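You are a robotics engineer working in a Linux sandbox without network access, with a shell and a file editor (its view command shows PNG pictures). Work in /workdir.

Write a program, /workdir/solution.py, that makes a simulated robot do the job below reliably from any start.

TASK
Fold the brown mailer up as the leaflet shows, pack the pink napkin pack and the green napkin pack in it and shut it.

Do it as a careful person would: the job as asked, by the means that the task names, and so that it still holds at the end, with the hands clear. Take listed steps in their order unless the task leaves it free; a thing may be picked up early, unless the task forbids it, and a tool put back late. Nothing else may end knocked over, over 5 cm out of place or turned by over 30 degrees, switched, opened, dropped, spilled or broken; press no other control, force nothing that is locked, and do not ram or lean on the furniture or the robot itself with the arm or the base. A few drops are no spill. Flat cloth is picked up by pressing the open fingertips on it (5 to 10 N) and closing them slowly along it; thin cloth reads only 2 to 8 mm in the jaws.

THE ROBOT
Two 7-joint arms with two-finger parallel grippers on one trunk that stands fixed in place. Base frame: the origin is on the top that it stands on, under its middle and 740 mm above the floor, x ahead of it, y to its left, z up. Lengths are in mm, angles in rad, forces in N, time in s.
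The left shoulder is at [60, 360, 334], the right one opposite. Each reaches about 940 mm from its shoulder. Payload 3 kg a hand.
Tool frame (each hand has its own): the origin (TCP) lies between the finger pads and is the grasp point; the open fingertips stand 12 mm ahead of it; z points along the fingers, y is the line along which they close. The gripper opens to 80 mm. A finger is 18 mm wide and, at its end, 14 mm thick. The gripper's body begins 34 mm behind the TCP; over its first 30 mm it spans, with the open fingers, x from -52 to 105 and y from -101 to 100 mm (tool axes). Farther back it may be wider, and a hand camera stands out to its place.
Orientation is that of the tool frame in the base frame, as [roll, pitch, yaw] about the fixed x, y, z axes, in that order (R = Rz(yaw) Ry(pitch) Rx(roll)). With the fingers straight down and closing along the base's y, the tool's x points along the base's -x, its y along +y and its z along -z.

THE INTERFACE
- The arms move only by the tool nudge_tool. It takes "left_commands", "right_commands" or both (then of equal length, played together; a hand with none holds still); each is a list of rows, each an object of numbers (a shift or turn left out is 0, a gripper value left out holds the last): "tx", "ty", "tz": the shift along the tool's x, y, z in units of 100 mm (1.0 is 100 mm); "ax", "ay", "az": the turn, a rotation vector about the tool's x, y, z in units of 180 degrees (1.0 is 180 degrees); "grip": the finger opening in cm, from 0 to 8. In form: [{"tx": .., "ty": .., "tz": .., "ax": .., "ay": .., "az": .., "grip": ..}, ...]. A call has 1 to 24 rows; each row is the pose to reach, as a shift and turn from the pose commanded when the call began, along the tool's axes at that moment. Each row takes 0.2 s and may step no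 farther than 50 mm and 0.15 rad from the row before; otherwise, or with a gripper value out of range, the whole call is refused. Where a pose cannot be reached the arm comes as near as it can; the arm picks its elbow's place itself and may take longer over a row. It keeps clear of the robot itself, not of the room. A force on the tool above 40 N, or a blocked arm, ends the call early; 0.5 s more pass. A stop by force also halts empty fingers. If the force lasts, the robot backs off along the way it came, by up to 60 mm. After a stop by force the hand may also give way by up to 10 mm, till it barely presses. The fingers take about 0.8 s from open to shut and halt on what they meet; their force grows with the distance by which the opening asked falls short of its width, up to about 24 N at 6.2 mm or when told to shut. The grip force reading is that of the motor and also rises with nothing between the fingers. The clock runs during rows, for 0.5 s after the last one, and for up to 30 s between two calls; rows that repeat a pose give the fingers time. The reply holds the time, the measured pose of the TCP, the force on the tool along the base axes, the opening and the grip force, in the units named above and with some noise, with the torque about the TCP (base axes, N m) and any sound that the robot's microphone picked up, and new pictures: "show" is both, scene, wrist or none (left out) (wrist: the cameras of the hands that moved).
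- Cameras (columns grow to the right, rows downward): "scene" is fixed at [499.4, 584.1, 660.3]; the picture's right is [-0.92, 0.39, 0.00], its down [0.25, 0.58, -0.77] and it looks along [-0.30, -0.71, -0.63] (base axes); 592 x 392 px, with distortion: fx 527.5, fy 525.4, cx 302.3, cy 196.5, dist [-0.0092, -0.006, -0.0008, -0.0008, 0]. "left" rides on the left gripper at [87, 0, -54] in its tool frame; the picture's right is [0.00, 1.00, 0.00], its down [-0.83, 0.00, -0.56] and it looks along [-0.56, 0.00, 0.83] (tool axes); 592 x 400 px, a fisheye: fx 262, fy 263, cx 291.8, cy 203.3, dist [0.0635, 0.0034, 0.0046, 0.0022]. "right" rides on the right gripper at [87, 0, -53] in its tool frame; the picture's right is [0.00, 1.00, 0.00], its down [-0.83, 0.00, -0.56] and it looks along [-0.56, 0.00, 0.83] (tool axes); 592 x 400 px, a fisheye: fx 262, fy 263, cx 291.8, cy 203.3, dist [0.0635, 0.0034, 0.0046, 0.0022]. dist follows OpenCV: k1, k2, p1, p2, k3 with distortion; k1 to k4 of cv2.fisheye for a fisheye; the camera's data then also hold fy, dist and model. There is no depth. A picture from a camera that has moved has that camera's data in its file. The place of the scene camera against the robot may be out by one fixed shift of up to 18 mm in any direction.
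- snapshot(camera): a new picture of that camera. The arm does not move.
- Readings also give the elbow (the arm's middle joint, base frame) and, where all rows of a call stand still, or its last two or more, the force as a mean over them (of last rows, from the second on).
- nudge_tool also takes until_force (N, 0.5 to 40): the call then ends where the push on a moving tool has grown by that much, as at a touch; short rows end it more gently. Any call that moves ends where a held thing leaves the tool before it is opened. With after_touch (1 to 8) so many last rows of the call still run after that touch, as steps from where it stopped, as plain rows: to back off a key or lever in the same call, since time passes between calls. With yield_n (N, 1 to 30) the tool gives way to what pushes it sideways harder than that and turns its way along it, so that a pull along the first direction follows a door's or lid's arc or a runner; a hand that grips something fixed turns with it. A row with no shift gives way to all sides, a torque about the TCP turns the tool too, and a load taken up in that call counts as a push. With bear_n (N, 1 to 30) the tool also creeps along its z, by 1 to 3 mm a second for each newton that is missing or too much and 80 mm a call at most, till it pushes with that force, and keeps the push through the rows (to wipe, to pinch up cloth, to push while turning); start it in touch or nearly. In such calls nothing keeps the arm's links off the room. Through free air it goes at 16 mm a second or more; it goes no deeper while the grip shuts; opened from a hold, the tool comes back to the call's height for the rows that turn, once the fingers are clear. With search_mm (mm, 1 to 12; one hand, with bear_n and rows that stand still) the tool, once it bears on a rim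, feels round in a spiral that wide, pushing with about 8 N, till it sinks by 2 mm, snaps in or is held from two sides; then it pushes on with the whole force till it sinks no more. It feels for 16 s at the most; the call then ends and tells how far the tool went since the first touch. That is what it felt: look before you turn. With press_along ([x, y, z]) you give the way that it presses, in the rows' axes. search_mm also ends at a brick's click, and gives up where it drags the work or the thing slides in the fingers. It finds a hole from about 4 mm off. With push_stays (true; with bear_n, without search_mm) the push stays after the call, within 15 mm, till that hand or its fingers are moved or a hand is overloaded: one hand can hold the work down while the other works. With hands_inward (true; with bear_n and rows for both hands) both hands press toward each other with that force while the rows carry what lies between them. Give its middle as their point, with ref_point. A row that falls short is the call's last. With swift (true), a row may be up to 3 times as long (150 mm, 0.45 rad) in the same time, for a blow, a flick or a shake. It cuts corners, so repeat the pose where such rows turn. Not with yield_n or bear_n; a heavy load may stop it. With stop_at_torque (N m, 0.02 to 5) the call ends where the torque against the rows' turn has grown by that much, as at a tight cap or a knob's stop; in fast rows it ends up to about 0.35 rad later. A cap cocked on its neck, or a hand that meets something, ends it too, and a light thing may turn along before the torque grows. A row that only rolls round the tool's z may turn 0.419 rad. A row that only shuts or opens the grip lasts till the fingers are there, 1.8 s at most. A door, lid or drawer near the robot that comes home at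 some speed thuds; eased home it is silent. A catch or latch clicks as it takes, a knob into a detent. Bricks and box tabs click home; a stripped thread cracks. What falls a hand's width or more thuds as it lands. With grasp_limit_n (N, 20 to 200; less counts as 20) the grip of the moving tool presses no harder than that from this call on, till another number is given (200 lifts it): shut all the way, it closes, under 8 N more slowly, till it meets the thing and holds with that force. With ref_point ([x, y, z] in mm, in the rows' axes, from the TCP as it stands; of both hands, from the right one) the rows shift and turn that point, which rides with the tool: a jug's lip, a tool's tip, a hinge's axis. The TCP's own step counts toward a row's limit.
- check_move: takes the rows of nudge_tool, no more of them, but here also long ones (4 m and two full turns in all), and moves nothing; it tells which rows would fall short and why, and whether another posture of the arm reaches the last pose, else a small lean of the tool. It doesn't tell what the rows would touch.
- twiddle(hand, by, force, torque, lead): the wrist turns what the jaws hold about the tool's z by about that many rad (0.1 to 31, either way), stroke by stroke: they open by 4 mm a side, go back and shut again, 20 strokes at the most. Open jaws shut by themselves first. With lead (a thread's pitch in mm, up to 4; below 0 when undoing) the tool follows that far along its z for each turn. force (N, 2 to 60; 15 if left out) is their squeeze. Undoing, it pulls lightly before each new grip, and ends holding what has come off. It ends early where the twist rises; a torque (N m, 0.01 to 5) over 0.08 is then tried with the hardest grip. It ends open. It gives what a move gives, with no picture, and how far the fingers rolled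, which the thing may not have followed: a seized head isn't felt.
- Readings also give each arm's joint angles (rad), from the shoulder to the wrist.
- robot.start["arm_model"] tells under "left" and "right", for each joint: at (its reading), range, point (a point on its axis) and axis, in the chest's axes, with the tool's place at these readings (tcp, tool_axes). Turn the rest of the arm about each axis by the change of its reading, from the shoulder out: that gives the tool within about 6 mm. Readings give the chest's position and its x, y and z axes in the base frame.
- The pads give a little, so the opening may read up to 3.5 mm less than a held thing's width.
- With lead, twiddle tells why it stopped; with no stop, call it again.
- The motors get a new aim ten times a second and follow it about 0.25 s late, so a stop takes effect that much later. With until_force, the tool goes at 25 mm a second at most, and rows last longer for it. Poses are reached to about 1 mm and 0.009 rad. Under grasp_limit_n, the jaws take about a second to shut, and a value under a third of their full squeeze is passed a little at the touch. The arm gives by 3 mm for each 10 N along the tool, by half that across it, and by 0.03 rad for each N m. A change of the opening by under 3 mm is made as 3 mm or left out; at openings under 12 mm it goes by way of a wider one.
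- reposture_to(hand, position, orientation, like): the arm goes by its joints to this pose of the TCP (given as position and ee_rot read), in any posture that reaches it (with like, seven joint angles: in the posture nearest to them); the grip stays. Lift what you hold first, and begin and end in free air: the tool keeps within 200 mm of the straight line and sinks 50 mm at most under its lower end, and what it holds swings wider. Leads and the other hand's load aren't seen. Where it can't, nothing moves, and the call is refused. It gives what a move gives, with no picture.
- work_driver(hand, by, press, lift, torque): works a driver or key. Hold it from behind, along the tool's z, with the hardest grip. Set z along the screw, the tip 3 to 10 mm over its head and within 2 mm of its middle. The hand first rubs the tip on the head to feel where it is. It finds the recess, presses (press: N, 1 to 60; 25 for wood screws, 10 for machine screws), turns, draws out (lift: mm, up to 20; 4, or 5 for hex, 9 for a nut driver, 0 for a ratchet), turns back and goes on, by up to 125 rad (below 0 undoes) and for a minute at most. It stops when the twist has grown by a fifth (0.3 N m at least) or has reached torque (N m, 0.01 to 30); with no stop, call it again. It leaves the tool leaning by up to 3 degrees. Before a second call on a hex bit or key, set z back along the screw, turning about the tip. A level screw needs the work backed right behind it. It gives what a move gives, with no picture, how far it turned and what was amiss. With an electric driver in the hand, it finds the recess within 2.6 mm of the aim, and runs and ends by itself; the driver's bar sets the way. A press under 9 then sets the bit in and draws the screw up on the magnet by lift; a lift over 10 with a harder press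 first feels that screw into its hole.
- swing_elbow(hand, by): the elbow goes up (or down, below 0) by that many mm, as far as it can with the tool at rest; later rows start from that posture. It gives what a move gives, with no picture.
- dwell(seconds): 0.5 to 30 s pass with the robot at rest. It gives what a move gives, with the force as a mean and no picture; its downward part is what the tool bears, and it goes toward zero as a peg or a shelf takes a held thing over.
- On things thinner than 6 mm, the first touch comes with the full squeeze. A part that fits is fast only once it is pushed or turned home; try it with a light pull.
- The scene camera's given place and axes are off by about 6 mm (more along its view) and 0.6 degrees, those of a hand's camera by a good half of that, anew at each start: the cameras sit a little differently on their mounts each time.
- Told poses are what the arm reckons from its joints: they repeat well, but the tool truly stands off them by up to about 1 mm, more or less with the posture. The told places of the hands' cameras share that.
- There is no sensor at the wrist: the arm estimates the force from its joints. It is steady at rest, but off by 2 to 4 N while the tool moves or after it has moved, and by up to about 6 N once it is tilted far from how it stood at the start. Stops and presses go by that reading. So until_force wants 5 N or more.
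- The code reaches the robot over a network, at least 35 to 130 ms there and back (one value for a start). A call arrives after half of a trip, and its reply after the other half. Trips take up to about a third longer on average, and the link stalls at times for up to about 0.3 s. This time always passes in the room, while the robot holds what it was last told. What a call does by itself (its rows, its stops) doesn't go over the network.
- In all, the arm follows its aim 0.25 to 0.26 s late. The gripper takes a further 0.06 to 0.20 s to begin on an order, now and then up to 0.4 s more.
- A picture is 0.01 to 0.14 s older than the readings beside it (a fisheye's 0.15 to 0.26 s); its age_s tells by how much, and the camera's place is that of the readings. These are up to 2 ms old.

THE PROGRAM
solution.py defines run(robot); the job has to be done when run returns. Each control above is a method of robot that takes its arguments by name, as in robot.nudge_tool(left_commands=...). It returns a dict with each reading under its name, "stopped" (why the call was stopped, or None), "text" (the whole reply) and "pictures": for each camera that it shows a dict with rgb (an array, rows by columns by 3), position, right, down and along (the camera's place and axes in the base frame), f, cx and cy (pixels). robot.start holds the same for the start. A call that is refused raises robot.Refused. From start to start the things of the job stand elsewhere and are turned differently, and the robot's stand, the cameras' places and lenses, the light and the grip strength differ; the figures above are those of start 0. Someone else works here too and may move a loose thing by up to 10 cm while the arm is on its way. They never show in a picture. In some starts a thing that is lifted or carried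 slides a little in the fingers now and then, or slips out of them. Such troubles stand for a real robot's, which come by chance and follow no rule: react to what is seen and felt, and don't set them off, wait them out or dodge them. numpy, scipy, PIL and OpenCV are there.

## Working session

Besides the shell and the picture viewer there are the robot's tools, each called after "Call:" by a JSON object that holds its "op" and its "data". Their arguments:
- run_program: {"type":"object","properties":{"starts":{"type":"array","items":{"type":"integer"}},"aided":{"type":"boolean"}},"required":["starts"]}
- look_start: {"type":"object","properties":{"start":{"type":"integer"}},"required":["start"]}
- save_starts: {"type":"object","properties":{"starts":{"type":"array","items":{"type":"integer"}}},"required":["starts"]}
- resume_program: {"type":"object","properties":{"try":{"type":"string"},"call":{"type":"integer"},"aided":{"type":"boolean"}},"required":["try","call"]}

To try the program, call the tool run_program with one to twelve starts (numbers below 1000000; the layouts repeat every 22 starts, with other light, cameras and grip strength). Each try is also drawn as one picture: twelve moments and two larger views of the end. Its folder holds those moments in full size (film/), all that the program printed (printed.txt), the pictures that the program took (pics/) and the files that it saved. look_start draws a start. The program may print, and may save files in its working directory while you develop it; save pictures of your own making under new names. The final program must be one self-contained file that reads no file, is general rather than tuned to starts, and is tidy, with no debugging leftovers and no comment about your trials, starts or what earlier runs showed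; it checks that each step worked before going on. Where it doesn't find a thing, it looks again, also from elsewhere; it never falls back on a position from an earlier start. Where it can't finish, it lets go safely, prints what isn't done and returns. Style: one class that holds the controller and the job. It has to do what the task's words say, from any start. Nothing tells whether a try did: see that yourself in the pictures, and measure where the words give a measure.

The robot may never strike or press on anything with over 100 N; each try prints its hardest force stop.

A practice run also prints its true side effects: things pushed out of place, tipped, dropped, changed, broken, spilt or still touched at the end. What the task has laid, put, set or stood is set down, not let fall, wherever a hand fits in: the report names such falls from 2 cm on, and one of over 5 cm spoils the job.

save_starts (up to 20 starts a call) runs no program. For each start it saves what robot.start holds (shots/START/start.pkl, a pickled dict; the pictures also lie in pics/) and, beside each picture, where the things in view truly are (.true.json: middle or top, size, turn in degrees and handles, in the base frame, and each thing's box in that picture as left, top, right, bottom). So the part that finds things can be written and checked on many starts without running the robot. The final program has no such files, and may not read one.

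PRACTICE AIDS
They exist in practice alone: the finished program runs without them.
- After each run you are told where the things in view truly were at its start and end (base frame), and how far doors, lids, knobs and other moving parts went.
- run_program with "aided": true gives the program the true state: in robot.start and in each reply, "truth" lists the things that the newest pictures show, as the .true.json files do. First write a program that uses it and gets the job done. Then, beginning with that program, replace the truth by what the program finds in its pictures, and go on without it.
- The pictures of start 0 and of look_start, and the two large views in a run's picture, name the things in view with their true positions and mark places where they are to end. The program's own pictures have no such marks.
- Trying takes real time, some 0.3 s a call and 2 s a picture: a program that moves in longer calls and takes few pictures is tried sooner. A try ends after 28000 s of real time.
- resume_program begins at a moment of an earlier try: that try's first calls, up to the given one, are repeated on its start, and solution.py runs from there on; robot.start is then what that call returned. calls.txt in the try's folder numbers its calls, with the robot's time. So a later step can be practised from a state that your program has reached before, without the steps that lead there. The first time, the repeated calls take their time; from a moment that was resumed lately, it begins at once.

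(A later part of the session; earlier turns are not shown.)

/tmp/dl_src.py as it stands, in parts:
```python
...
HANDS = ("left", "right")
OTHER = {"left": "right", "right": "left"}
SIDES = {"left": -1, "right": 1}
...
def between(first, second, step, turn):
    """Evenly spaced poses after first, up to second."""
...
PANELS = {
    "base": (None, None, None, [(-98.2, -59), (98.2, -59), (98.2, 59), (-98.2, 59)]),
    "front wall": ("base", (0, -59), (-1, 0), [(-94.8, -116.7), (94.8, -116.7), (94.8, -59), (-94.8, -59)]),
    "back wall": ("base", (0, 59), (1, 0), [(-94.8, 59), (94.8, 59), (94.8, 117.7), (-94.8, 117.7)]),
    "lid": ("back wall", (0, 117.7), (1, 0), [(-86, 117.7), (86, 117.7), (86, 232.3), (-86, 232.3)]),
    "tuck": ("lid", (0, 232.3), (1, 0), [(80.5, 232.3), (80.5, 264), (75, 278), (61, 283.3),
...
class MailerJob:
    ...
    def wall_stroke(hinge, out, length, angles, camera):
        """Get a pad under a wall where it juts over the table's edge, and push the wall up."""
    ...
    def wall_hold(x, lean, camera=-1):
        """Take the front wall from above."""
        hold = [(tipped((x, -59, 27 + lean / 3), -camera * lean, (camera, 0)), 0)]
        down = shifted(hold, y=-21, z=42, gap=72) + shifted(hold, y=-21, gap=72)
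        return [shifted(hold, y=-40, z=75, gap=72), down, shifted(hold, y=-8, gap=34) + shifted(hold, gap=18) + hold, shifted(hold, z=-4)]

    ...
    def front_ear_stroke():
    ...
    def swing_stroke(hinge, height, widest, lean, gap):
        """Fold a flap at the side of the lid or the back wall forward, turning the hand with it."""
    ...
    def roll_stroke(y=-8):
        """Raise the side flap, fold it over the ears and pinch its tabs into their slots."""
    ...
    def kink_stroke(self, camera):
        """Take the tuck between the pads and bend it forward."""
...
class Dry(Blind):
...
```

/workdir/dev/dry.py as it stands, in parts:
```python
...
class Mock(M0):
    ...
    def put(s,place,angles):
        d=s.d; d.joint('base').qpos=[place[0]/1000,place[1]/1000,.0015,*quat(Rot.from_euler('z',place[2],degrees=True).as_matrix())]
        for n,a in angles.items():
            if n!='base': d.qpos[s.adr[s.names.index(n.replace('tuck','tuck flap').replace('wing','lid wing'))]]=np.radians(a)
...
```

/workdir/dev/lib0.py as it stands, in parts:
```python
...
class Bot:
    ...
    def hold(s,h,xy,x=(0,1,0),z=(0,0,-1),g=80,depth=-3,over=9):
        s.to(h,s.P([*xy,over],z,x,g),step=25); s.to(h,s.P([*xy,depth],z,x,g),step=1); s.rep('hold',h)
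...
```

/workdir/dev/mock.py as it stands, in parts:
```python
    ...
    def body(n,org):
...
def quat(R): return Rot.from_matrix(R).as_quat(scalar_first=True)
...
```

```bash
cd /workdir/dev; cat dbg.py; echo ------; cat x8.py; echo ------; cat mk.sh; echo -----; cat dry.py dryjob.py dl.py t7.py dryall.sh drysum.sh ed.py
```

```text
import re, pickle, glob, time, copy, sys, traceback
np.set_printoptions(precision=1, suppress=True, linewidth=200)
TNAME={n:'brown mailer '+n.replace('tuck','tuck flap').replace('wing','lid wing') for n in PANELS if n!='base'}
def short(n): return ''.join(w[0] for w in n.split())+('d' if n=='lid' else '')
class Dev(MailerJob):
    VERB=0; GUARD=True; SNAP=False
    def snap(s):
        if s.SNAP: s.note(s.robot.snapshot(camera='scene')); s.n+=1
    def __init__(s,robot):
        super().__init__(robot); s.mock=type(robot).__name__=='Mock'; s.truth={}; s.log=[]; s.note(robot.start); s.n=0; s.saved=[]
        if s.mock:
            for h in HANDS: T=np.eye(4); T[:3,3],T[:3,:3]=robot.cmd[h]; s.aim[h]=T
            if getattr(robot,'state',None): s.__dict__.update(robot.state)
        elif robot.start['time_s']>0:
            import base64,zlib
            s.__dict__.update(pickle.loads(zlib.decompress(base64.b64decode(STATE)))); s.note(robot.start); print('state at',s.n,[round(distance(s.aim[h],s.measured(h))[0]) for h in HANDS])
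    def mark(s,tag=None):
        if tag: print('== %s: call %d t%.0f cpu%.0f'%(tag,s.n,s.reading['time_s'],time.process_time()))
        c=s.__dict__.pop('_c',None)
        if c is None or c[0] is not s.clutter: c=[s.clutter,np.clip(s.clutter,-400,400).astype(np.int16)]
        d=copy.deepcopy({k:v for k,v in s.__dict__.items() if k not in('robot','reading','log','mock','saved','clutter','debug','blank_rings','boxes','boxes_for','VERB','GUARD','SNAP')}); d['clutter']=c[1]; s._c=c
        if s.mock:
            if tag: s.robot.dump('/workdir/dev/ck/%s.pkl'%tag.split()[0],d)
            return
        s.log.append(dict(state=d,reading={k:v for k,v in s.reading.items() if k not in('pictures','arm_model','text','truth')}))
    def flush(s):
        if not s.mock: pickle.dump(s.log,open('state.pkl','wb')); pickle.dump(s.saved,open('shots.pkl','wb'))
    def note(s,r):
        for t in r.get('truth') or []: s.truth[t['name']]=t
    def call(s,control,**a):
        r=super().call(control,**a); s.note(r); s.n+=1
        for l in (r.get('text') or '').split('\n'):
            if l and not re.match(r'(left|right)(_| joints allow)|chest|time_s|stops so far|taken|heard|stopped in row|truth|picture',l): print('   TEXT',s.n,l[:200])
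        return r
    def true_place(s): m=s.truth['brown mailer']; return np.array([*m['centre'][:2],m['yaw']],float)
    def true_pack(s,c): m=s.truth.get(c+' napkin pack'); return m and np.array([*m['centre'][:2],m['yaw']],float)
    def true_angles(s): return {n:s.truth[t]['now'] for n,t in TNAME.items() if t in s.truth}
    def off(s,place=None):
        place=s.place if place is None else place; p=s.true_place(); return np.append(lying(place)[:2,:2].T@(p-place)[:2],wrap(p[2]-place[2]))
    def rep(s,tag,h=None):
        if s.place is None: return
        o='%d %s'%(s.n,tag); M=lying(s.place)
        if 'brown mailer' in s.truth:
            A=s.true_angles(); ch={n:v for n,v in A.items() if abs(v-getattr(s,'shown',{}).get(n,0))>1.4}; s.shown={**getattr(s,'shown',{}),**ch}
            o+=' M%+.0f%+.0f%+.0f'%tuple(s.off())+(' tilt%d'%s.truth['brown mailer']['tilt'] if s.truth['brown mailer']['tilt'] else '')+' '+' '.join('%s=%.0f'%(short(n),v) for n,v in ch.items())
        if h: o+=' |%s F%.0f,%.0f,%.0f w%.1f'%(h[0],*(M[:3,:3].T@s.reading[h+'_contact_force']),s.opening(h)); e=distance(s.aim[h],s.measured(h)); o+=' e%.0f'%e[0] if e[0]>1.5 else ''
        if s.mock and s.VERB>1: o+=' '+str(s.robot.touched()).replace("'",'')
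        print(o)
    def move(s,hand,leg,*a,**k):
        f=sys._getframe(1); tag=[n for n,v in f.f_locals.items() if v is leg]; tag=tag[0] if tag else f.f_code.co_name
        try: r=super().move(hand,leg,*a,**k)
        finally:
            s.snap(); s.mark()
            if s.VERB: s.rep(tag,hand)
        if r: print('   heard',r)
        return r
    def opening(s,h): w=super().opening(h); return max(w,1) if s.mock else w
    def wait(s,t): super().wait(t); s.mark()
    def take_posture(s,hand,joints,like=None):
        super().take_posture(hand,joints,like); s.snap(); s.SNAP and s.rep('posture',hand); s.mark(); e=np.abs(s.joints(hand)-joints).max()
        if e>.15: print('   posture',hand,'off %.2f'%e,like is not None)
    def haul(s,hand,stroke,joints,route): print('haul',hand,route[0],route[8],route[-1]); super().haul(hand,stroke,joints,route)
    def drag(s,shift): print('drag',shift); super().drag(shift)
    def prepare(s,tasks):
        h,c=super().prepare(tasks); print('prepared',h,s.place,'gap %.0f'%max(s.plan(lying(s.place)[None],t)[0][0] for t in tasks)); return h,c
    def pick(s,hand,colour,stroke,joints): print('pick',hand,colour,s.packs[colour],joints); return super().pick(hand,colour,stroke,joints)
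    def set_down(s,hand,stroke,spot,joints): print('set down',spot); return super().set_down(hand,stroke,spot,joints)
    def until(s,done,what,*a,**k):
        s.mark(what); super().until(done,what,*a,**k)
class Guarded(Dev):
    def shoot(s,hand):
        shot=super().shoot(hand); f=sys._getframe(1); tags=[]
        while f and len(tags)<4:
            if f.f_code.co_name[0]!='<' and f.f_code.co_name not in tags: tags.append(f.f_code.co_name)
            f=f.f_back
        pic={k:v for k,v in shot.items() if k not in('kind','rgb','frame')}; pic['png']=cv2.imencode('.png',shot['rgb'].astype(np.uint8))[1]
        s.mark(); s.saved.append(dict(tags=tags,n=s.n,hand=hand,pic=pic,state=s.log[-1]['state'],tool=s.measured(hand),joints={k:s.joints(k) for k in HANDS})); return shot
    def check(s,tag):
        if 'brown mailer' not in s.truth: print(tag,s.place,' '.join('%s=%.0f'%(short(n),v) for n,v in s.angles.items() if abs(v)>2)); return
        e=s.off(); A=s.true_angles(); d={n:s.angles[n]-v for n,v in A.items()}
        bad=np.hypot(*e[:2])>3 or abs(e[2])>1.5 or max(map(abs,d.values()))>8
        print('%d %s %s err'%(s.n,tag,s.place),e,' '.join('%s=%.0f%+.0f'%(short(n),A[n],v) for n,v in d.items() if abs(v)>2.5),'BAD'*int(bad))
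        if bad and s.GUARD: s.place=s.true_place(); s.angles.update(A); s.seen_angles=dict(s.angles)
    def survey(s):
        if s.place is not None: return
        super().survey(); s.check('survey'); print('table',s.table.round(3).tolist()); s.mark()
    def match_mailer(s,shots):
        r=super().match_mailer(shots); s.bad=getattr(s,'bad',[])+[round(float(r[0]),3)]; return r
    def find_mailer(s):
        s.bad=[]
        try: super().find_mailer()
        except Setback as e:
            if not(s.GUARD and s.truth): raise
            print('FIND FAILED',e)
        s.check('find%s'%s.bad); s.mark()
    def match_pack(s,shots,colour):
        p=super().match_pack(shots,colour); t=s.true_pack(colour)
        if p is None or t is None: print('  %d pack'%s.n,colour,p,t); return p
        e=p-t; e[2]=wrap(2*e[2])/2; print('  %d pack'%s.n,colour,p,'err',e,'z',s.truth[colour+' napkin pack']['centre'][2],'tilt',s.truth[colour+' napkin pack'].get('tilt')); return p
    def match_load(s,hand,held):
        r=super().match_load(hand,held); t=s.truth.get(s.carried+' napkin pack'); c=carry(r,np.array([[0,0,8.]]))[0]
        print('  %d load'%s.n,c,'taken',carry(held,np.array([[0,0,8.]]))[0],'turn %.0f'%distance(r,held)[1],'true',t and (carry(np.linalg.inv(s.measured(hand)),np.array([t['centre']]))[0],t.get('tilt'))); return r
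    def glance(s,hand):
        r=super().glance(hand); print('  %d glance'%s.n,r[0]-s.place,'%.3f %.3f'%r[1:],'true',s.true_place()-s.place if s.truth else '')
class Blind(Dev):
    TAB={0:(396,-736),3:(298,-446),8:(298,-444),13:(395,-640),14:(347,-793),15:(394,-742),17:(444,-640),5:(396,-640),19:(646,-443),20:(640,-846)}
    def shoot(s,hand): return None
    def glance(s,hand): pass
    def survey(s):
        if s.place is not None: return
        for hand in HANDS: s.rise(hand, max(0, TALLEST + 72 - s.aim[hand][2, 3]))
        s.rest(*HANDS)
        if not getattr(s,'NOTOUR',0): s.tour(*OVERVIEWS, ((190, 0), -50, 30, 520), ((190, 0), 50, 30, 520))
        s.place=s.true_place(); lay=s.robot.lay; e=s.robot.edge; y=s.TAB.get(lay,(0,np.clip(-643+1.1*s.place[1],-846,-444)))[1]
        s.table=np.array([(1,0,e),(-1,0,738-e),(0,1,y+1286),(0,-1,-y)],float)
        x0,y0={19:(363,-122),20:(378,-521)}.get(lay,(-330,-210)); u=((MAP[...,0]>x0)&(MAP[...,0]<x0+193)&(MAP[...,1]>y0)&(MAP[...,1]<y0+420)).astype(np.uint8)
        s.clutter=CELL*(cv2.distanceTransform(1-u,cv2.DIST_L2,5).clip(0,999)-cv2.distanceTransform(u,cv2.DIST_L2,5))
        for c in COLOURS: s.packs[c]=s.true_pack(c)
    def match_mailer(s,shots): return 0,s.true_place(),{**s.angles,**s.true_angles()}
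    def match_pack(s,shots,colour): return s.true_pack(colour)
    def match_load(s,hand,held): return held
def Job(robot): return (Blind if type(robot).__name__=='Mock' else Guarded)(robot)
class Tee:
    """prints go to log.txt; only lines that start with ! are shown"""
    def __init__(s): s.f=open('log.txt','w'); s.o=sys.stdout; s.b=''
    def write(s,t):
        s.f.write(t); s.f.flush(); s.b+=t
        while '\n' in s.b:
            l,s.b=s.b.split('\n',1)
            if l.startswith(('Setback','NOT DONE','== end','Traceback')): s.o.write(l[:130]+'\n')
    def flush(s): pass
def drive(robot,f,verb=1,quiet=True):
    import contextlib
    with contextlib.redirect_stdout(Tee() if quiet and type(robot).__name__!='Mock' else sys.stdout):
        j=Job(robot); j.VERB=verb
        try: f(j)
        except Setback as e: print('NOT DONE',e)
        except Exception: traceback.print_exc(file=sys.stdout)
        finally: j.mark('end'); j.flush()
------
def run(robot): drive(robot,lambda j:j.run())
------
#!/bin/bash
cd /workdir/dev; cat parts/*.py dbg.py $1 > ../solution.py
python3 - $2 $3 >> ../solution.py <<'P'
import sys,pickle,glob,base64,zlib
st=None
if len(sys.argv)>2:
    L=pickle.load(open(glob.glob('/workdir/runs/%s/state.pkl'%(sys.argv[1] if '_' in sys.argv[1] else sys.argv[1]+'_*'))[0],'rb')); st=[r['state'] for r in L if r['state']['n']==int(sys.argv[2])][-1]
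print('STATE=%r'%(st and base64.b64encode(zlib.compress(pickle.dumps(st)))))
P
-----
"""kinematics-only run: python3 dry.py START [verb]"""
import sys,time,numpy as np,mujoco,pickle
from mock import *
from mock import Mock as M0
class Mock(M0):
    def advance(s,A,B,T=.2,until=None,f0=None):
        for h in B:
            F=fk(h,s.q[h])[8]; s.d.joint(h).qpos=[*F[:3,3]/1000,*quat(F[:3,:3])]; s.aim(h,F[:3,3],F[:3,:3])
            for k in (1,-1): s.d.joint(f'{h}_f{k}').qpos=s.grip[h]/2000
        s.d.time+=T; mujoco.mj_kinematics(s.m,s.d)
    def idle(s,T): s.d.time+=T
    def clear(s):
        s.d.ncon=0; super().clear()
        s.log={k:v for k,v in s.log.items() if not(k.split('|')[-1] in PAN and (s.mute or v>0))}
    mute=False
    def force(s,h): return np.zeros(3)
    def put(s,place,angles):
        d=s.d; d.joint('base').qpos=[place[0]/1000,place[1]/1000,.0015,*quat(Rot.from_euler('z',place[2],degrees=True).as_matrix())]
        for n,a in angles.items():
            if n!='base': d.qpos[s.adr[s.names.index(n.replace('tuck','tuck flap').replace('wing','lid wing'))]]=np.radians(a)
    def dump(s,*a): pass
if __name__=='__main__':
    t=time.time(); st=int(sys.argv[1]); r=Mock(st,warn=6); ns={}
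    import glob
    src=''.join(open(f).read() for f in sorted(glob.glob('/workdir/dev/parts/*.py')))+open('/workdir/dev/dbg.py').read()+open('/workdir/dev/dryjob.py').read()
    open('/tmp/dry_src%d.py'%st,'w').write(src)
    exec(compile(src,'/tmp/dry_src%d.py'%st,'exec'),ns); ns['dry'](r,sys.argv[2:]); print('real %.0f'%(time.time()-t))

class Dry(Blind):
    def rep(s,*a): pass
    def opening(s,h):
        g=s.robot.grip[h]; return (52 if s.carried and s.loaded==h else 3) if g==0 else g
    def pick(s,hand,*a): s.loaded=hand; return super().pick(hand,*a)
    def call(s,control,**a):
        if s.place is not None: s.robot.put(s.place,s.angles)
        s.robot.mute=sys._getframe(3).f_code.co_name in('haul','push_wall','shut_lid')
        r=super().call(control,**a); r['heard']='click click'; return r
    def match_mailer(s,shots): return 0,s.place+np.random.randn(3)*(1,1,.4),dict(s.angles)
    def match_pack(s,shots,colour):
        if colour in s.packed: return np.array([*carry(lying(s.place),np.array([[*s.packed[colour],0]]))[0,:2],0])
        p=s.packs[colour].copy()
        if np.array_equal(p,s.place): p[:2]=carry(lying(s.place),np.array([[-30 if s.packed else 30,5,0.]]))[0,:2]
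        return p
    def survey(s):
        super().survey(); 
        for c in COLOURS:
            s.packs[c][2]+=s.yaw
    def mark(s,tag=None):
        if tag: print('== %s: call %d t%.0f cpu%.0f'%(tag,s.n,s.reading['time_s'],time.process_time()))
        if tag and tag!='end': pickle.dump((dict(s.robot.q),dict(s.robot.cmd),dict(s.robot.grip),{k:v for k,v in s.__dict__.items() if k not in('robot','reading','log')}),open('/tmp/dry%d_%s.pkl'%(s.robot.lay,''.join(w[0] for w in tag.split())),'wb'))
    def move(s,hand,leg,*a,**k): return MailerJob.move(s,hand,leg,*a,**k)
def load(robot,tag):
    j=Dry(robot); robot.q,robot.cmd,robot.grip,d=pickle.load(open('/tmp/dry%d_%s.pkl'%(robot.lay,tag),'rb')); j.__dict__.update(d)
    robot.advance(None,robot.cmd); [robot.links(h) for h in HANDS]; j.reading.update(robot.reply(None)); return j
def dry(robot,args):
    np.random.seed(0); opt=dict(a.split('=') for a in args)
    j=load(robot,opt['from']) if 'from' in opt else Dry(robot); j.yaw=float(opt.get('yaw',0))
    if 'to' in opt:
        u=j.until
        def until(done,what,*a,**k):
            if opt['to'] in what: j.mark(what); raise Setback('(stop)')
            u(done,what,*a,**k)
        j.until=until
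    try: j.run()
    except Setback as e: print('NOT DONE',e)
    j.mark('end')
import sys,glob,time,numpy as np,pickle
from dry import *
src=''.join(open(f).read() for f in sorted(glob.glob('/workdir/dev/parts/*.py')))+open('/workdir/dev/dbg.py').read()+open('/workdir/dev/dryjob.py').read()
open('/tmp/dl_src.py','w').write(src); exec(compile(src,'/tmp/dl_src.py','exec'),globals())
def at(lay,tag): return load(Mock(lay,warn=6),tag)
from dl import *
j=at(8,'rtsw'); j.packs={}
S={'front':[j.front_ear_stroke()],'back':[j.swing_stroke(94.8,28,150,27,g) for g in (80,30)],'flap':[j.wall_stroke((98.2,-8),(1,0),121,(-8,70),1)],'roll':[j.roll_stroke()]}
P=grid(range(110,300,15),range(-260,261,30),range(-180,180,15)); room=j.room(P); print(len(P),(room>-5).sum())
H={'wall':[j.wall_hold(-70,l) for l in (0,22)],'wall+':[j.wall_hold(-70,l,1) for l in (0,22)],'press':[j.press_stroke(-195,0,(-1,0))]}
def best(hand,names,hold):
    t=j.side_task('right',[S[n] for n in names]); t=(hand,t[1],H[hold],t[3] if 'flap' in names else t[3][1:] if 'roll' in names else t[3][2:])
    if hold=='press': t=t[:3]+(t[3][:-1]+[(-195,-47,3),(-195,47,3)],)
    ok=(room>-5)&(j.jut(lying(P),t)>0); Q=P[ok]
    g=np.max([j.sweep(OTHER[hand],lying(Q)[:,None]@w[-1][-1][0],lying(Q)[:,None])[0] for w in t[2]],(0,2)); Q=Q[g>0]
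    if len(Q): g2=np.max([j.sweep(hand,lying(Q)[:,None]@w[1][-1][0],lying(Q)[:,None])[0] for w in t[1][0]],(0,2)); Q=Q[g2>0]
    if not len(Q): print(hand,names,hold,'none'); return
    Q=Q[np.random.permutation(len(Q))[:400]]
    v=np.concatenate([j.plan(lying(Q[i:i+48]),t)[0] for i in range(0,len(Q),48)])
    print(hand,names,hold,len(Q),(v>0).sum(),*['%s%.0f'%(Q[i].astype(int),v[i]) for i in np.argsort(-v)[:4]])
if __name__=='__main__':
  hand=sys.argv[1]
  for hold in H:
    for names in (['front','back'],['flap'],['roll']): best(hand,names,hold)
#!/bin/bash
# dryall.sh "layouts" [opts]
L=$1; shift
for l in $L; do echo $l; done | xargs -P 2 -I{} sh -c "OMP_NUM_THREADS=1 OPENBLAS_NUM_THREADS=1 timeout 900 python3 /workdir/dev/dry.py {} $* > /tmp/d{}.txt 2>&1"
#!/bin/bash
for l in $1; do echo "#$l hauls $(grep -c ^haul /tmp/d$l.txt) drags $(grep -c ^drag /tmp/d$l.txt) picks $(grep -c ^pick /tmp/d$l.txt) gaps $(grep ^prepared /tmp/d$l.txt | awk '{printf "%s ",$NF}') $(grep '== end' /tmp/d$l.txt | cut -c8-)"; grep -h "Setback\|NOT DONE\|Error\|!!" /tmp/d$l.txt | cut -c1-130 | awk '!s[$0]++' | head -${2:-4}; done
def sub(f,a,b):
    f=f if '.' in f else __import__('glob').glob('/workdir/dev/parts/%s*'%f)[0]
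    s=open(f).read(); assert s.count(a)==1,(f,a,s.count(a)); open(f,'w').write(s.replace(a,b))
```

```bash
cd /workdir/dev; cat mock.py | cut -c1-260 | head -150; grep -h '!!' /tmp/d10.txt /tmp/d14.txt /tmp/d2.txt /tmp/d9.txt | cut -c1-200 | head -20
```

```text
"""Own stand-in for the robot: floating compliant hands + card physics, kinematic arms for clearances."""
import numpy as np, mujoco, pickle, json, cv2, copy
from scipy.spatial.transform import Rotation as Rot
from scipy.spatial import ConvexHull
import kin
from kin import fk, ik, logR, box, cyl
def mir(P): return [(-x,y) for x,y in P]
def sym(P): return P+mir(P)[::-1]
def rect(x0,x1,y0,y1): return [(x0,y0),(x1,y0),(x1,y1),(x0,y1)]
EAR=[(94.8,65),(145,65),(148,68),(148,98),(124,112),(94.8,114)]
WING=[(86,121),(98,125),(113,136),(126,152),(134.5,168),(134.5,206),(86,224)]
def panels():
    P={'base':(None,None,None,rect(-98.2,98.2,-59,59)),
     'front wall':('base',(0,-59),(-1,0),rect(-94.8,94.8,-117.5,-59)),
     'back wall':('base',(0,59),(1,0),rect(-94.8,94.8,59,117.7)),
     'lid':('back wall',(0,117.7),(1,0),rect(-86,86,117.7,232.3)),
     'tuck flap':('lid',(0,232.3),(1,0),sym([(80.5,232.3),(80.5,264),(75,278),(61,284)]))}
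    for s,n in ((1,'right'),(-1,'left')):
        f=lambda Q:[(s*x,y) for x,y in Q]
        P[n+' front ear']=('front wall',(s*94.8,-88),(0,-s),f([(x,-y) for x,y in EAR]))
        P[n+' back ear']=('back wall',(s*94.8,88),(0,-s),f(EAR))
        P[n+' outer wall']=('base',(s*98.2,0),(0,-s),f(rect(98.2,157.3,-59.3,59.3)))
        P[n+' wall top']=(n+' outer wall',(s*157.3,0),(0,-s),f(rect(157.3,164.2,-55,55)))
        P[n+' inner wall']=(n+' wall top',(s*164.2,0),(0,-s),f([(164.2,-55),(219.5,-52.5),(219.5,52.5),(164.2,55)]))
        P[n+' lid wing']=('lid',(s*86,175),(0,-s),f(WING))
    return P
PAN=panels()
PAR=dict(k=0.0062,yld=13.,fr=0.0,dens=10.,mu_t=.5,mu_c=.5,mu_f=.8,soft=1,tau=2.)   # k: Nm/rad per mm of crease
def fm(a): return ' '.join('%.6g'%x for x in np.ravel(a))
def build(par):
    meshes=[]
    def mesh(P):
        meshes.append('<mesh name="m%d" vertex="%s"/>'%(len(meshes),fm(np.array(P)/1000))); return 'm%d'%(len(meshes)-1)
    def body(n,org):
        pa,pv,ax,poly=PAN[n]; o=np.array([*(pv or (0,0)),1.5]); poly=np.array(poly,float)
        s='<body name="%s" pos="%s">'%(n,fm((o-org)/1000))
        if pa:
            L=np.ptp(poly@np.array(ax,float))
            s+='<joint name="%s" axis="%g %g 0" stiffness="%g" damping="%g" armature="3e-5" frictionloss="%g" solimpfriction="0.99 0.999 0.001" solreffriction="0.004 1"/>'%(n,*ax,par['k']*L,par['k']*L*.06,par['fr']*L)
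        else: s+='<freejoint name="base"/>'
        V=np.array([[x,y,z] for x,y in poly for z in (0,3)])-o
        if len(poly)==4 and len(set(poly[:,0]))==2 and len(set(poly[:,1]))==2:
            g='type="box" pos="%s" size="%s"'%(fm(V.mean(0)/1000),fm(np.ptp(V,axis=0)/2000))
        else: g='type="mesh" mesh="%s"'%mesh(V)
        s+='<geom name="%s" %s density="%g" friction="%g" contype="1" conaffinity="7"/>'%(n,g,par['dens']/.003,par['mu_c'])
        B=lambda x0,x1,y0,y1:'<geom name="%s %g %g" type="box" pos="%s" size="%s" density="%g" friction="%g" contype="1" conaffinity="7"/>'%(n,x0,y0,fm((np.array([x0+x1,y0+y1,3])/2-o)/1000),fm(np.abs([x1-x0,y1-y0,3])/2000),par['dens']/.003,par['mu_c'])
        if n=='base':
            s=s.replace('size="0.0982','size="0.0895')
            for k in (1,-1): s+=B(k*94,k*98.2,-59,59)+''.join(B(k*89.5,k*94,*y) for y in ((-59,-43),(-18.5,18.5),(43,59)))
        if 'inner' in n:
            k=np.sign(pv[0]); s+=B(k*219.5,k*224.2,20,41)+B(k*219.5,k*224.2,-41,-20)
        return s+''.join(body(c,o) for c in PAN if PAN[c][0]==n)+'</body>'
    W=body('base',np.zeros(3)); A='';E=''
    for n in ('pink','green'):
        W+='<body name="%s"><freejoint name="%s"/><geom name="%s" type="box" size=".0525 .026 .008" mass=".6" friction=".5" contype="1" conaffinity="7"/></body>'%(n,n,n)
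    for h in ('left','right'):
        W+='<body name="%s_aim" mocap="true"><site name="%s_aim"/></body>'%(h,h)
        W+='<body name="%s_hand" gravcomp="1"><freejoint name="%s"/><inertial pos="0 0 0" mass="3" diaginertia=".03 .03 .03"/><site name="%s"/>'%(h,h,h)
        for i,P in enumerate(kin.HAND): W+='<geom name="%s_%s" type="mesh" mesh="%s" contype="2" conaffinity="4" friction=".5"/>'%(h,['palm','block','cam','stalk'][i],mesh(P))
        for k in (1,-1):
            W+='<body name="%s_f%d" gravcomp="1"><inertial pos="0 0 0" mass=".1" diaginertia="1e-5 1e-5 1e-5"/><joint name="%s_f%d" type="slide" axis="0 %d 0" range="0 .04" damping="150" solreflimit=".004 1" solimplimit=".99 .999 .001"/>'%(h,k,h,k,k)
            W+='<geom name="%s_f%d" type="box" pos="0 %g .002" size=".0087 .007 .010" contype="2" conaffinity="4" friction="%g" priority="1"/>'%(h,k,.007*k,par['mu_f'])
            W+='<geom name="%s_f%d_" type="mesh" mesh="%s" contype="2" conaffinity="4" friction=".5" priority="1"/></body>'%(h,k,mesh(np.vstack([kin.FINGER[:8],box((-8.7,8.7),(.5,14),(-8,-6))])*[1,k,1]))
            A+='<position name="%s_f%d" joint="%s_f%d" kp="7800" forcerange="-24 24"/>'%(h,k,h,k)
        W+='</body>'; E+='<joint joint1="%s_f1" joint2="%s_f-1" solref=".004 1" solimp=".99 .999 .001"/>'%(h,h)
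        for i,(k,b) in enumerate([(6700,280),(6700,280),(3300,200),(33,2),(33,2),(33,2)]):
            A+='<position site="%s" refsite="%s_aim" gear="%s" kp="%g" kv="%g"/>'%(h,h,fm(np.eye(6)[i]),k,b)
        for i in kin.LINK:
            W+='<body name="%s_l%d" mocap="true">'%(h,i)+''.join('<geom name="%s_l%d_%d" type="mesh" mesh="%s" contype="0" conaffinity="0"/>'%(h,i,j,mesh(P*([1,-1,1] if h=='left' else 1))) for j,P in enumerate(kin.LINK[i]))+'</body>'
    for i,P in enumerate([cyl([0,0,0],[0,0,1],46,3,75),box((-100,55),(-30,30),(80,105)),cyl([0,0,0],[0,0,1],20,75,900)]):
        W+='<geom name="post%d" type="mesh" mesh="%s" contype="0" conaffinity="0"/>'%(i,mesh(P))
    W+='<body name="table" mocap="true"><geom name="table" type="box" size=".38 .7 .015" friction="%g" contype="4" conaffinity="3"/></body>'%par['mu_t']
    return '''<mujoco><compiler angle="radian"/><option gravity="0 0 -.49" timestep=".002" noslip_iterations="10" noslip_tolerance="1e-9" integrator="implicitfast" cone="elliptic" impratio="100"><flag multiccd="enable"/></option>
    <default><geom solref=".01 1" solimp=".98 .999 .0005"/></default><asset>%s</asset><worldbody>%s</worldbody><equality>%s</equality><actuator>%s</actuator></mujoco>'''%(''.join(meshes),W,E,A)
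def quat(R): return Rot.from_matrix(R).as_quat(scalar_first=True)
EDGE=dict(zip(range(22),[396,392,400,298,445,396,392,400,298,335,340,398,298,395,347,394,298,444,450,646,640,350]))
class Refused(Exception): pass
class Mock:
    Refused=Refused
    def __init__(s,start,par=None,pose=None,edge=None,warn=12):
        s.lay=start%22; s.par={**PAR,**(par or {})}; s.m=m=mujoco.MjModel.from_xml_string(build(s.par)); s.d=d=mujoco.MjData(m); s.warn=warn; s.edge=edge or EDGE[start%22]
        a=m.joint('base').dofadr[0]; m.dof_damping[a:a+6]=[2,2,2,.02,.02,.02]; mujoco.mj_setConst(m,d)
        st=pickle.load(open(f'/workdir/shots/{start}/start.pkl','rb'))
        T={t['name']:t for k in (start%22,start%22+22) for t in json.load(open(f'/workdir/shots/{k}/pics/000_scene.true.json'))['things']}
        for n,k in (('base','brown mailer'),('pink','pink napkin pack'),('green','green napkin pack')):
            c,y=list(T[k]['centre']),T[k]['yaw']
            if n=='base':
                c[2]=1.5
                if pose is not None: c[:2],y=pose[:2],pose[2]
            d.joint(n).qpos=[*np.array(c)/1000,*quat(Rot.from_euler('z',y,degrees=True).as_matrix())]
        d.mocap_pos[m.body('table').mocapid[0]]=[((edge or EDGE[start%22])-380)/1000,0,-.015]
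        s.q={};s.cmd={};s.grip={}
        for h in ('left','right'):
            s.q[h]=np.array(st[h+'_joint angles']); F=fk(h,s.q[h])[8]; s.cmd[h]=(F[:3,3],F[:3,:3]); s.grip[h]=80
            d.joint(h).qpos=[*F[:3,3]/1000,*quat(F[:3,:3])]; s.aim(h,*s.cmd[h])
            for k in (1,-1): d.joint(f'{h}_f{k}').qpos=.04; d.actuator(f'{h}_f{k}').ctrl=.04
            s.links(h)
        s.names=[n for n in PAN if n!='base']; s.adr=np.array([m.joint(n).qposadr[0] for n in s.names]); s.vadr=np.array([m.joint(n).dofadr[0] for n in s.names])
        s.rest=np.zeros(len(s.names))
        gid=lambda p:[i for i in range(m.ngeom) if m.geom(i).name.startswith(p)]
        arm={h:[i for i in gid(h+'_') ] for h in ('left','right')}; nm=lambda i:m.geom(i).name
        s.pairs=[(a,b) for a in arm['left'] for b in arm['right'] if not('_l0' in nm(a) and '_l0' in nm(b))]
        card=[m.geom(n).id for n in PAN]
        for h in arm:
            for a in arm[h]:
                n=nm(a)[len(h):]
                if n[:3] in('_l0','_l1','_l2'): continue
                s.pairs+=[(a,b) for b in gid('post')]
                if n[:2]!='_f': s.pairs.append((a,m.geom('table').id))
                if n[:3] not in ('_l3','_l4'): s.pairs+=[(a,b) for b in gid(h+'_l0')+gid(h+'_l1')+gid(h+'_l2')]
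                if n[:2]=='_l': s.pairs+=[(a,b) for b in card]
        s.pairs=np.array(s.pairs)
        s.bore={}; s.locked=set(); s.frames=[]; s.log={}; s.touch={}; s.low={}; s.ncall=0; s.faces={}
        mujoco.mj_forward(m,d); s.start={**s.reply(None),'pictures':st['pictures'],'arm_model':st['arm_model']}
    def load(s,run,t):
        import glob
        st={};T={}
        for r in pickle.load(open(glob.glob(f'/workdir/runs/{run}*')[0]+'/log.pkl','rb')):
            if r.get('time_s',0)<=t+.01: st.update(r); T.update({x['name']:x for x in r.get('truth',[])})
        d=s.d
        for n,k in (('base','brown mailer'),('pink','pink napkin pack'),('green','green napkin pack')):
            if k in T: d.joint(n).qpos=[*np.array(T[k]['centre'][:2])/1000,.0015 if n=='base' else T[k]['centre'][2]/1000,*quat(Rot.from_euler('z',T[k]['yaw'],degrees=True).as_matrix())]
        for i,n in enumerate(s.names): d.qpos[s.adr[i]]=s.rest[i]=np.radians(T.get('brown mailer '+n,{}).get('now',0))
        for h in s.q:
            s.q[h]=np.array(st[h+'_joint angles']); p=np.array(st[h+'_position']); R=Rot.from_euler('xyz',st[h+'_ee_rot']).as_matrix(); s.cmd[h]=(p,R); s.grip[h]=g=st[h+'_gripper_width']
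            d.joint(h).qpos=[*p/1000,*quat(R)]; s.aim(h,p,R); s.links(h)
            for k in (1,-1): d.joint(f'{h}_f{k}').qpos=g/2000; d.actuator(f'{h}_f{k}').ctrl=g/2000
        for h,c in st.get('cmd',{}).items(): s.cmd[h]=c; s.aim(h,*c)
        s.plastic(); mujoco.mj_forward(s.m,d); s.start={**s.start,**s.reply(None)}
    def put(s,place=None,angles={},packs={}):
        d=s.d
        for n,pl,z in [('base',place,1.5)]+[(c,v,8) for c,v in packs.items()]:
            if pl is not None: d.joint(n).qpos=[pl[0]/1000,pl[1]/1000,z/1000,*quat(Rot.from_euler('z',pl[2],degrees=True).as_matrix())]
        for n,a in angles.items():
            i=s.names.index(n.replace('tuck','tuck flap').replace('wing','lid wing')); d.qpos[s.adr[i]]=s.rest[i]=np.radians(a)
        s.plastic(); mujoco.mj_forward(s.m,d); return s.reply(None)
    def aim(s,h,p,R):
        i=s.m.body(h+'_aim').mocapid[0]; s.d.mocap_pos[i]=p/1000; mujoco.mju_mat2Quat(s.d.mocap_quat[i],np.ascontiguousarray(R).ravel())
    def links(s,h):
        for i,F in enumerate(fk(h,s.q[h])[:8]):
            k=s.m.body(f'{h}_l{i}').mocapid[0]; s.d.mocap_pos[k]=F[:3,3]/1000; mujoco.mju_mat2Quat(s.d.mocap_quat[k],np.ascontiguousarray(F[:3,:3]).ravel())
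    def force(s,h):
        b=s.d.body(h+'_hand'); i=s.m.body(h+'_aim').mocapid[0]; R=b.xmat.reshape(3,3); v=s.d.joint(h).qvel[:3]
        return R@(np.array([6700,6700,3300])*(R.T@(b.xpos-s.d.mocap_pos[i]))+np.array([280,280,200])*(R.T@v))
    def plastic(s):
        q=s.d.qpos[s.adr]; y=np.radians(s.par['yld']); w=np.maximum(y,.405*np.abs(q))
        s.rest+=(np.clip(s.rest,q-w,q+w)-s.rest)*.01/s.par['tau']
        e=s.rest-q
        if s.par['soft']: e=e*y/np.maximum(y,np.abs(s.rest)*.68)
        s.m.qpos_spring[s.adr]=q+np.clip(e,-y,y)
      !! {'left_palm|right_block': -14.0, 'left_palm|right_l7_0': -2.0}
      !! {'left_palm|right_block': -8.0, 'left_palm|right_l7_0': 5.0}
      !! {'left_palm|right_block': 1.0}
      !! {'left_block|right_palm': -14.0, 'left_l7_0|right_palm': -2.0}
      !! {'left_block|right_palm': -7.0, 'left_l7_0|right_palm': 5.0}
      !! {'left_l6_0|right_l5_2': 6.0}
      !! {'left_block|right_palm': 1.0}
      !! {'right q7': -3.64}
      !! {'right q7': -3.65}
      !! {'right q7': -3.65}
      !! {'right q7': -3.63}
      !! {'right_palm|post1': -5.0}
      !! {'right_palm|post1': -3.0}
      !! {'left_palm|right_block': -14.0, 'left_palm|right_l7_0': -2.0}
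      !! {'left_palm|right_block': -8.0, 'left_palm|right_l7_0': 5.0}
      !! {'left_palm|right_block': 1.0}
      !! {'left_l6_0|right_l5_2': 2.0, 'left_block|right_palm': -14.0, 'left_l7_0|right_palm': -2.0}
      !! {'left_block|right_palm': -7.0, 'left_l6_0|right_l5_2': 2.0, 'left_l7_0|right_palm': 5.0}
      !! {'left_l6_0|right_l6_0': 3.0}
      !! {'left_block|right_palm': 1.0}
```

```bash
cd /workdir/dev; sed -n 150,260p mock.py | cut -c1-220 | grep -n "def clear" -A16; grep -n "HAND\|LINK\b\|FINGER" kin.py | cut -c1-420 | head -12
```

```text
5:    def clear(s):
6-        m,d=s.m,s.d; a,b=s.pairs.T
7-        near=np.linalg.norm(d.geom_xpos[a]-d.geom_xpos[b],axis=1)-m.geom_rbound[a]-m.geom_rbound[b]<s.warn/1000
8-        for i,j in s.pairs[near]:
9-            x=mujoco.mj_geomDistance(m,d,i,j,s.warn/1000+.001,None)*1000
10-            if x<s.warn and x!=0:
11-                k=m.geom(i).name+'|'+m.geom(j).name
12-                if k.endswith('table') and x>s.warn/3: continue
13-                s.log[k]=min(s.log.get(k,99),round(x))
14-        f=np.zeros(6)
15-        for i,c in enumerate(d.contact[:d.ncon]):
16-            n=[m.geom(c.geom1).name,m.geom(c.geom2).name]
17-            if any('_' in x for x in n):
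18-                mujoco.mj_contactForce(m,d,i,f); k='|'.join(sorted(x.replace('_f-1','_f').replace('_f1','_f') for x in n)); s.touch[k]=max(s.touch.get(k,0),round(f[0],1))
19-    def dump(s,f,state=None): pickle.dump(dict(state=state,bore=s.bore,qpos=s.d.qpos.copy(),ctrl=s.d.ctrl.copy(),mp=s.d.mocap_pos.copy(),mq=s.d.mocap_quat.copy(),rest=s.rest.copy(),q=dict(s.q),cmd=dict(s.cmd),grip=dict(s
20-    def restore(s,f):
21-        o=pickle.load(open(f,'rb')); d=s.d; d.qpos[:]=o['qpos']; d.qvel[:]=0; d.ctrl[:]=o['ctrl']; d.mocap_pos[:]=o['mp']; d.mocap_quat[:]=o['mq']; s.rest=o['rest']; s.q=o['q']; s.cmd=o['cmd']; s.grip=o['grip']; s.state=
50:LINK={0:[np.vstack([box((-154,-60),(-90,90),(0,15)),cyl([0,0,0],Z,75,0,15),cyl([0,0,0],Z,57,100,140),box((-130,-100),(-55,55),(0,75))])],
66:HAND=[handpts(),box((-53,-30),(-18,18),(-89,-50)),rbox([94.5,0,-70],RC,(13,13,14)),np.vstack([box((31,33),(-5,5),(-102,-90)),box((82,86),(-5,5),(-82,-71))])]
67:FINGER=np.vstack([box((-10.5,10.5),(8,26.4),(-42,-28)),box((-8.7,8.7),(0,14),(-6,12))])
76:            G=[(F[i],p*([1,-1,1] if h=='left' else 1)) for i in LINK for p in LINK[i]]+[(F[8],p) for p in HAND]+[(F[8],(FINGER+[0,40,0])*[1,k,1]) for k in (1,-1)]
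```

```bash
cd /workdir/dev; cat > hh.py <<'E'
from dl import *
R=Mock(0,warn=6); m,d=R.m,R.d
def sethand(h,T,g):
    d.joint(h).qpos=[*T[:3,3]/1000,*quat(T[:3,:3])]
    for k in (1,-1): d.joint(f'{h}_f{k}').qpos=g/2000
    F=fk(h,R.q[h]); L=T@np.linalg.inv(F[8])@F[7]; k=m.body(f'{h}_l7').mocapid[0]; d.mocap_pos[k]=L[:3,3]/1000; d.mocap_quat[k]=quat(L[:3,:3])
G={h:[i for i in range(m.ngeom) if m.geom(i).name.startswith(h+'_') and ('_l' not in m.geom(i).name[4:] or '_l7' in m.geom(i).name)] for h in HANDS}
def dist(A,B):
    best=(60,'')
    for a in A:
        for b in B:
            if np.linalg.norm(d.geom_xpos[a]-d.geom_xpos[b])-m.geom_rbound[a]-m.geom_rbound[b]>.06: continue
            x=mujoco.mj_geomDistance(m,d,a,b,.06,None)*1000
            if x<best[0] and x!=0: best=(round(x),m.geom(a).name+'|'+m.geom(b).name)
    return best
def hh(hand,stroke,hold):
    """least distance between the working hand along stroke and the other hand at hold's end"""
    sethand(OTHER[hand],hold[-1][-1][0],3); best=(60,''); last=stroke[0][0][0]
    for li,leg in enumerate(stroke):
        for aim,g in leg:
            for T in between(last,aim,8,4):
                sethand(hand,T,g); mujoco.mj_kinematics(m,d); best=min(best,(*dist(G['left'],G['right']),li))
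            last=aim
    return best
def hcard(hand,stroke,angles,skip=('front wall',),fingers=False):
    R.put((0,0,0),{**dict.fromkeys(PANELS,0),**angles}); best=(60,''); last=stroke[0][0][0]
    C=[m.geom(n).id for n in PAN if n not in skip]
    for li,leg in enumerate(stroke):
        for aim,g in leg:
            for T in between(last,aim,8,4):
                sethand(hand,T,g); mujoco.mj_kinematics(m,d); best=min(best,(*dist([g for g in G[hand] if fingers or '_f' not in m.geom(g).name],C),li))
            last=aim
    return best
j=Dry(R)
if __name__=='__main__':
    j.angles.update(lid=3,tuck=0)
    S={'front':j.front_ear_stroke(),'back80':j.swing_stroke(94.8,28,150,27,80),'back30':j.swing_stroke(94.8,28,150,27,30),'flap':j.wall_stroke((98.2,-8),(1,0),121,(-8,70),1),'flap-':j.wall_stroke((98.2,-8),(1,0),121,(-8,70),-1),'roll':j.roll_stroke()}
    for H in [(-70,0,-1),(-70,11,-1),(-70,22,-1),(-70,0,1),(-70,22,1),(-70,35,1)]:
        print(H,*['%s %s'%(n,hh('right',s,j.wall_hold(*H))[::2]) for n,s in S.items()])
    S={'w80':j.swing_stroke(86,112,156,10,80),'w40':j.swing_stroke(86,112,156,10,40),'kink+':j.kink_stroke(1),'kink-':j.kink_stroke(-1)}
    box={'front wall':90,'back wall':90,'lid':3,**{f'{s} {n}':90 for s in SIDES for n in('outer wall','wall top','inner wall','front ear','back ear','wing')}}
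    for H in [(-5,22,-1),(-45,0,-1),(-45,22,-1),(-5,22,1),(-20,12,1),(-45,0,1),(-45,22,1),(-60,0,1),(-60,22,1)]:
        print(H,*['%s %s'%(n,hh('right',s,j.wall_hold(*H))[::2]) for n,s in S.items()],'card',hcard('left',j.wall_hold(*H),box))
E
python3 hh.py
```

```text
(-70, 0, -1) front (-14, 2) back80 (32, 2) back30 (8, 2) flap (60,) flap- (60,) roll (1, 5)
(-70, 11, -1) front (-1, 2) back80 (45, 2) back30 (21, 2) flap (60,) flap- (60,) roll (9, 5)
(-70, 22, -1) front (13, 2) back80 (59, 2) back30 (34, 2) flap (60,) flap- (60,) roll (20, 5)
(-70, 0, 1) front (-21, 2) back80 (-10, 2) back30 (-13, 2) flap (51, 2) flap- (51, 2) roll (6, 4)
(-70, 22, 1) front (-12, 2) back80 (24, 2) back30 (5, 2) flap (60,) flap- (60,) roll (6, 4)
(-70, 35, 1) front (-1, 2) back80 (50, 2) back30 (30, 2) flap (60,) flap- (60,) roll (11, 3)
(-5, 22, -1) w80 (29, 2) w40 (11, 2) kink+ (42, 4) kink- (42, 4) card (3, 'left_l7_0|left lid wing', 3)
(-45, 0, -1) w80 (19, 2) w40 (0, 2) kink+ (23, 4) kink- (23, 4) card (8, 'left_palm|left lid wing', 1)
(-45, 22, -1) w80 (60,) w40 (47, 2) kink+ (60,) kink- (60,) card (-28, 'left_palm|left lid wing', 2)
(-5, 22, 1) w80 (19, 2) w40 (6, 2) kink+ (25, 4) kink- (25, 4) card (10, 'left_palm|lid', 2)
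(-20, 12, 1) w80 (28, 2) w40 (14, 2) kink+ (31, 4) kink- (31, 4) card (11, 'left_palm|lid', 2)
(-45, 0, 1) w80 (28, 2) w40 (14, 2) kink+ (23, 4) kink- (23, 4) card (8, 'left_palm|left lid wing', 1)
(-45, 22, 1) w80 (27, 2) w40 (24, 2) kink+ (31, 3) kink- (31, 3) card (-28, 'left_palm|left lid wing', 2)
(-60, 0, 1) w80 (40, 2) w40 (24, 2) kink+ (37, 4) kink- (37, 4) card (-7, 'left_palm|left lid wing', 1)
(-60, 22, 1) w80 (32, 2) w40 (25, 3) kink+ (36, 4) kink- (36, 4) card (-34, 'left_palm|left lid wing', 2)
```

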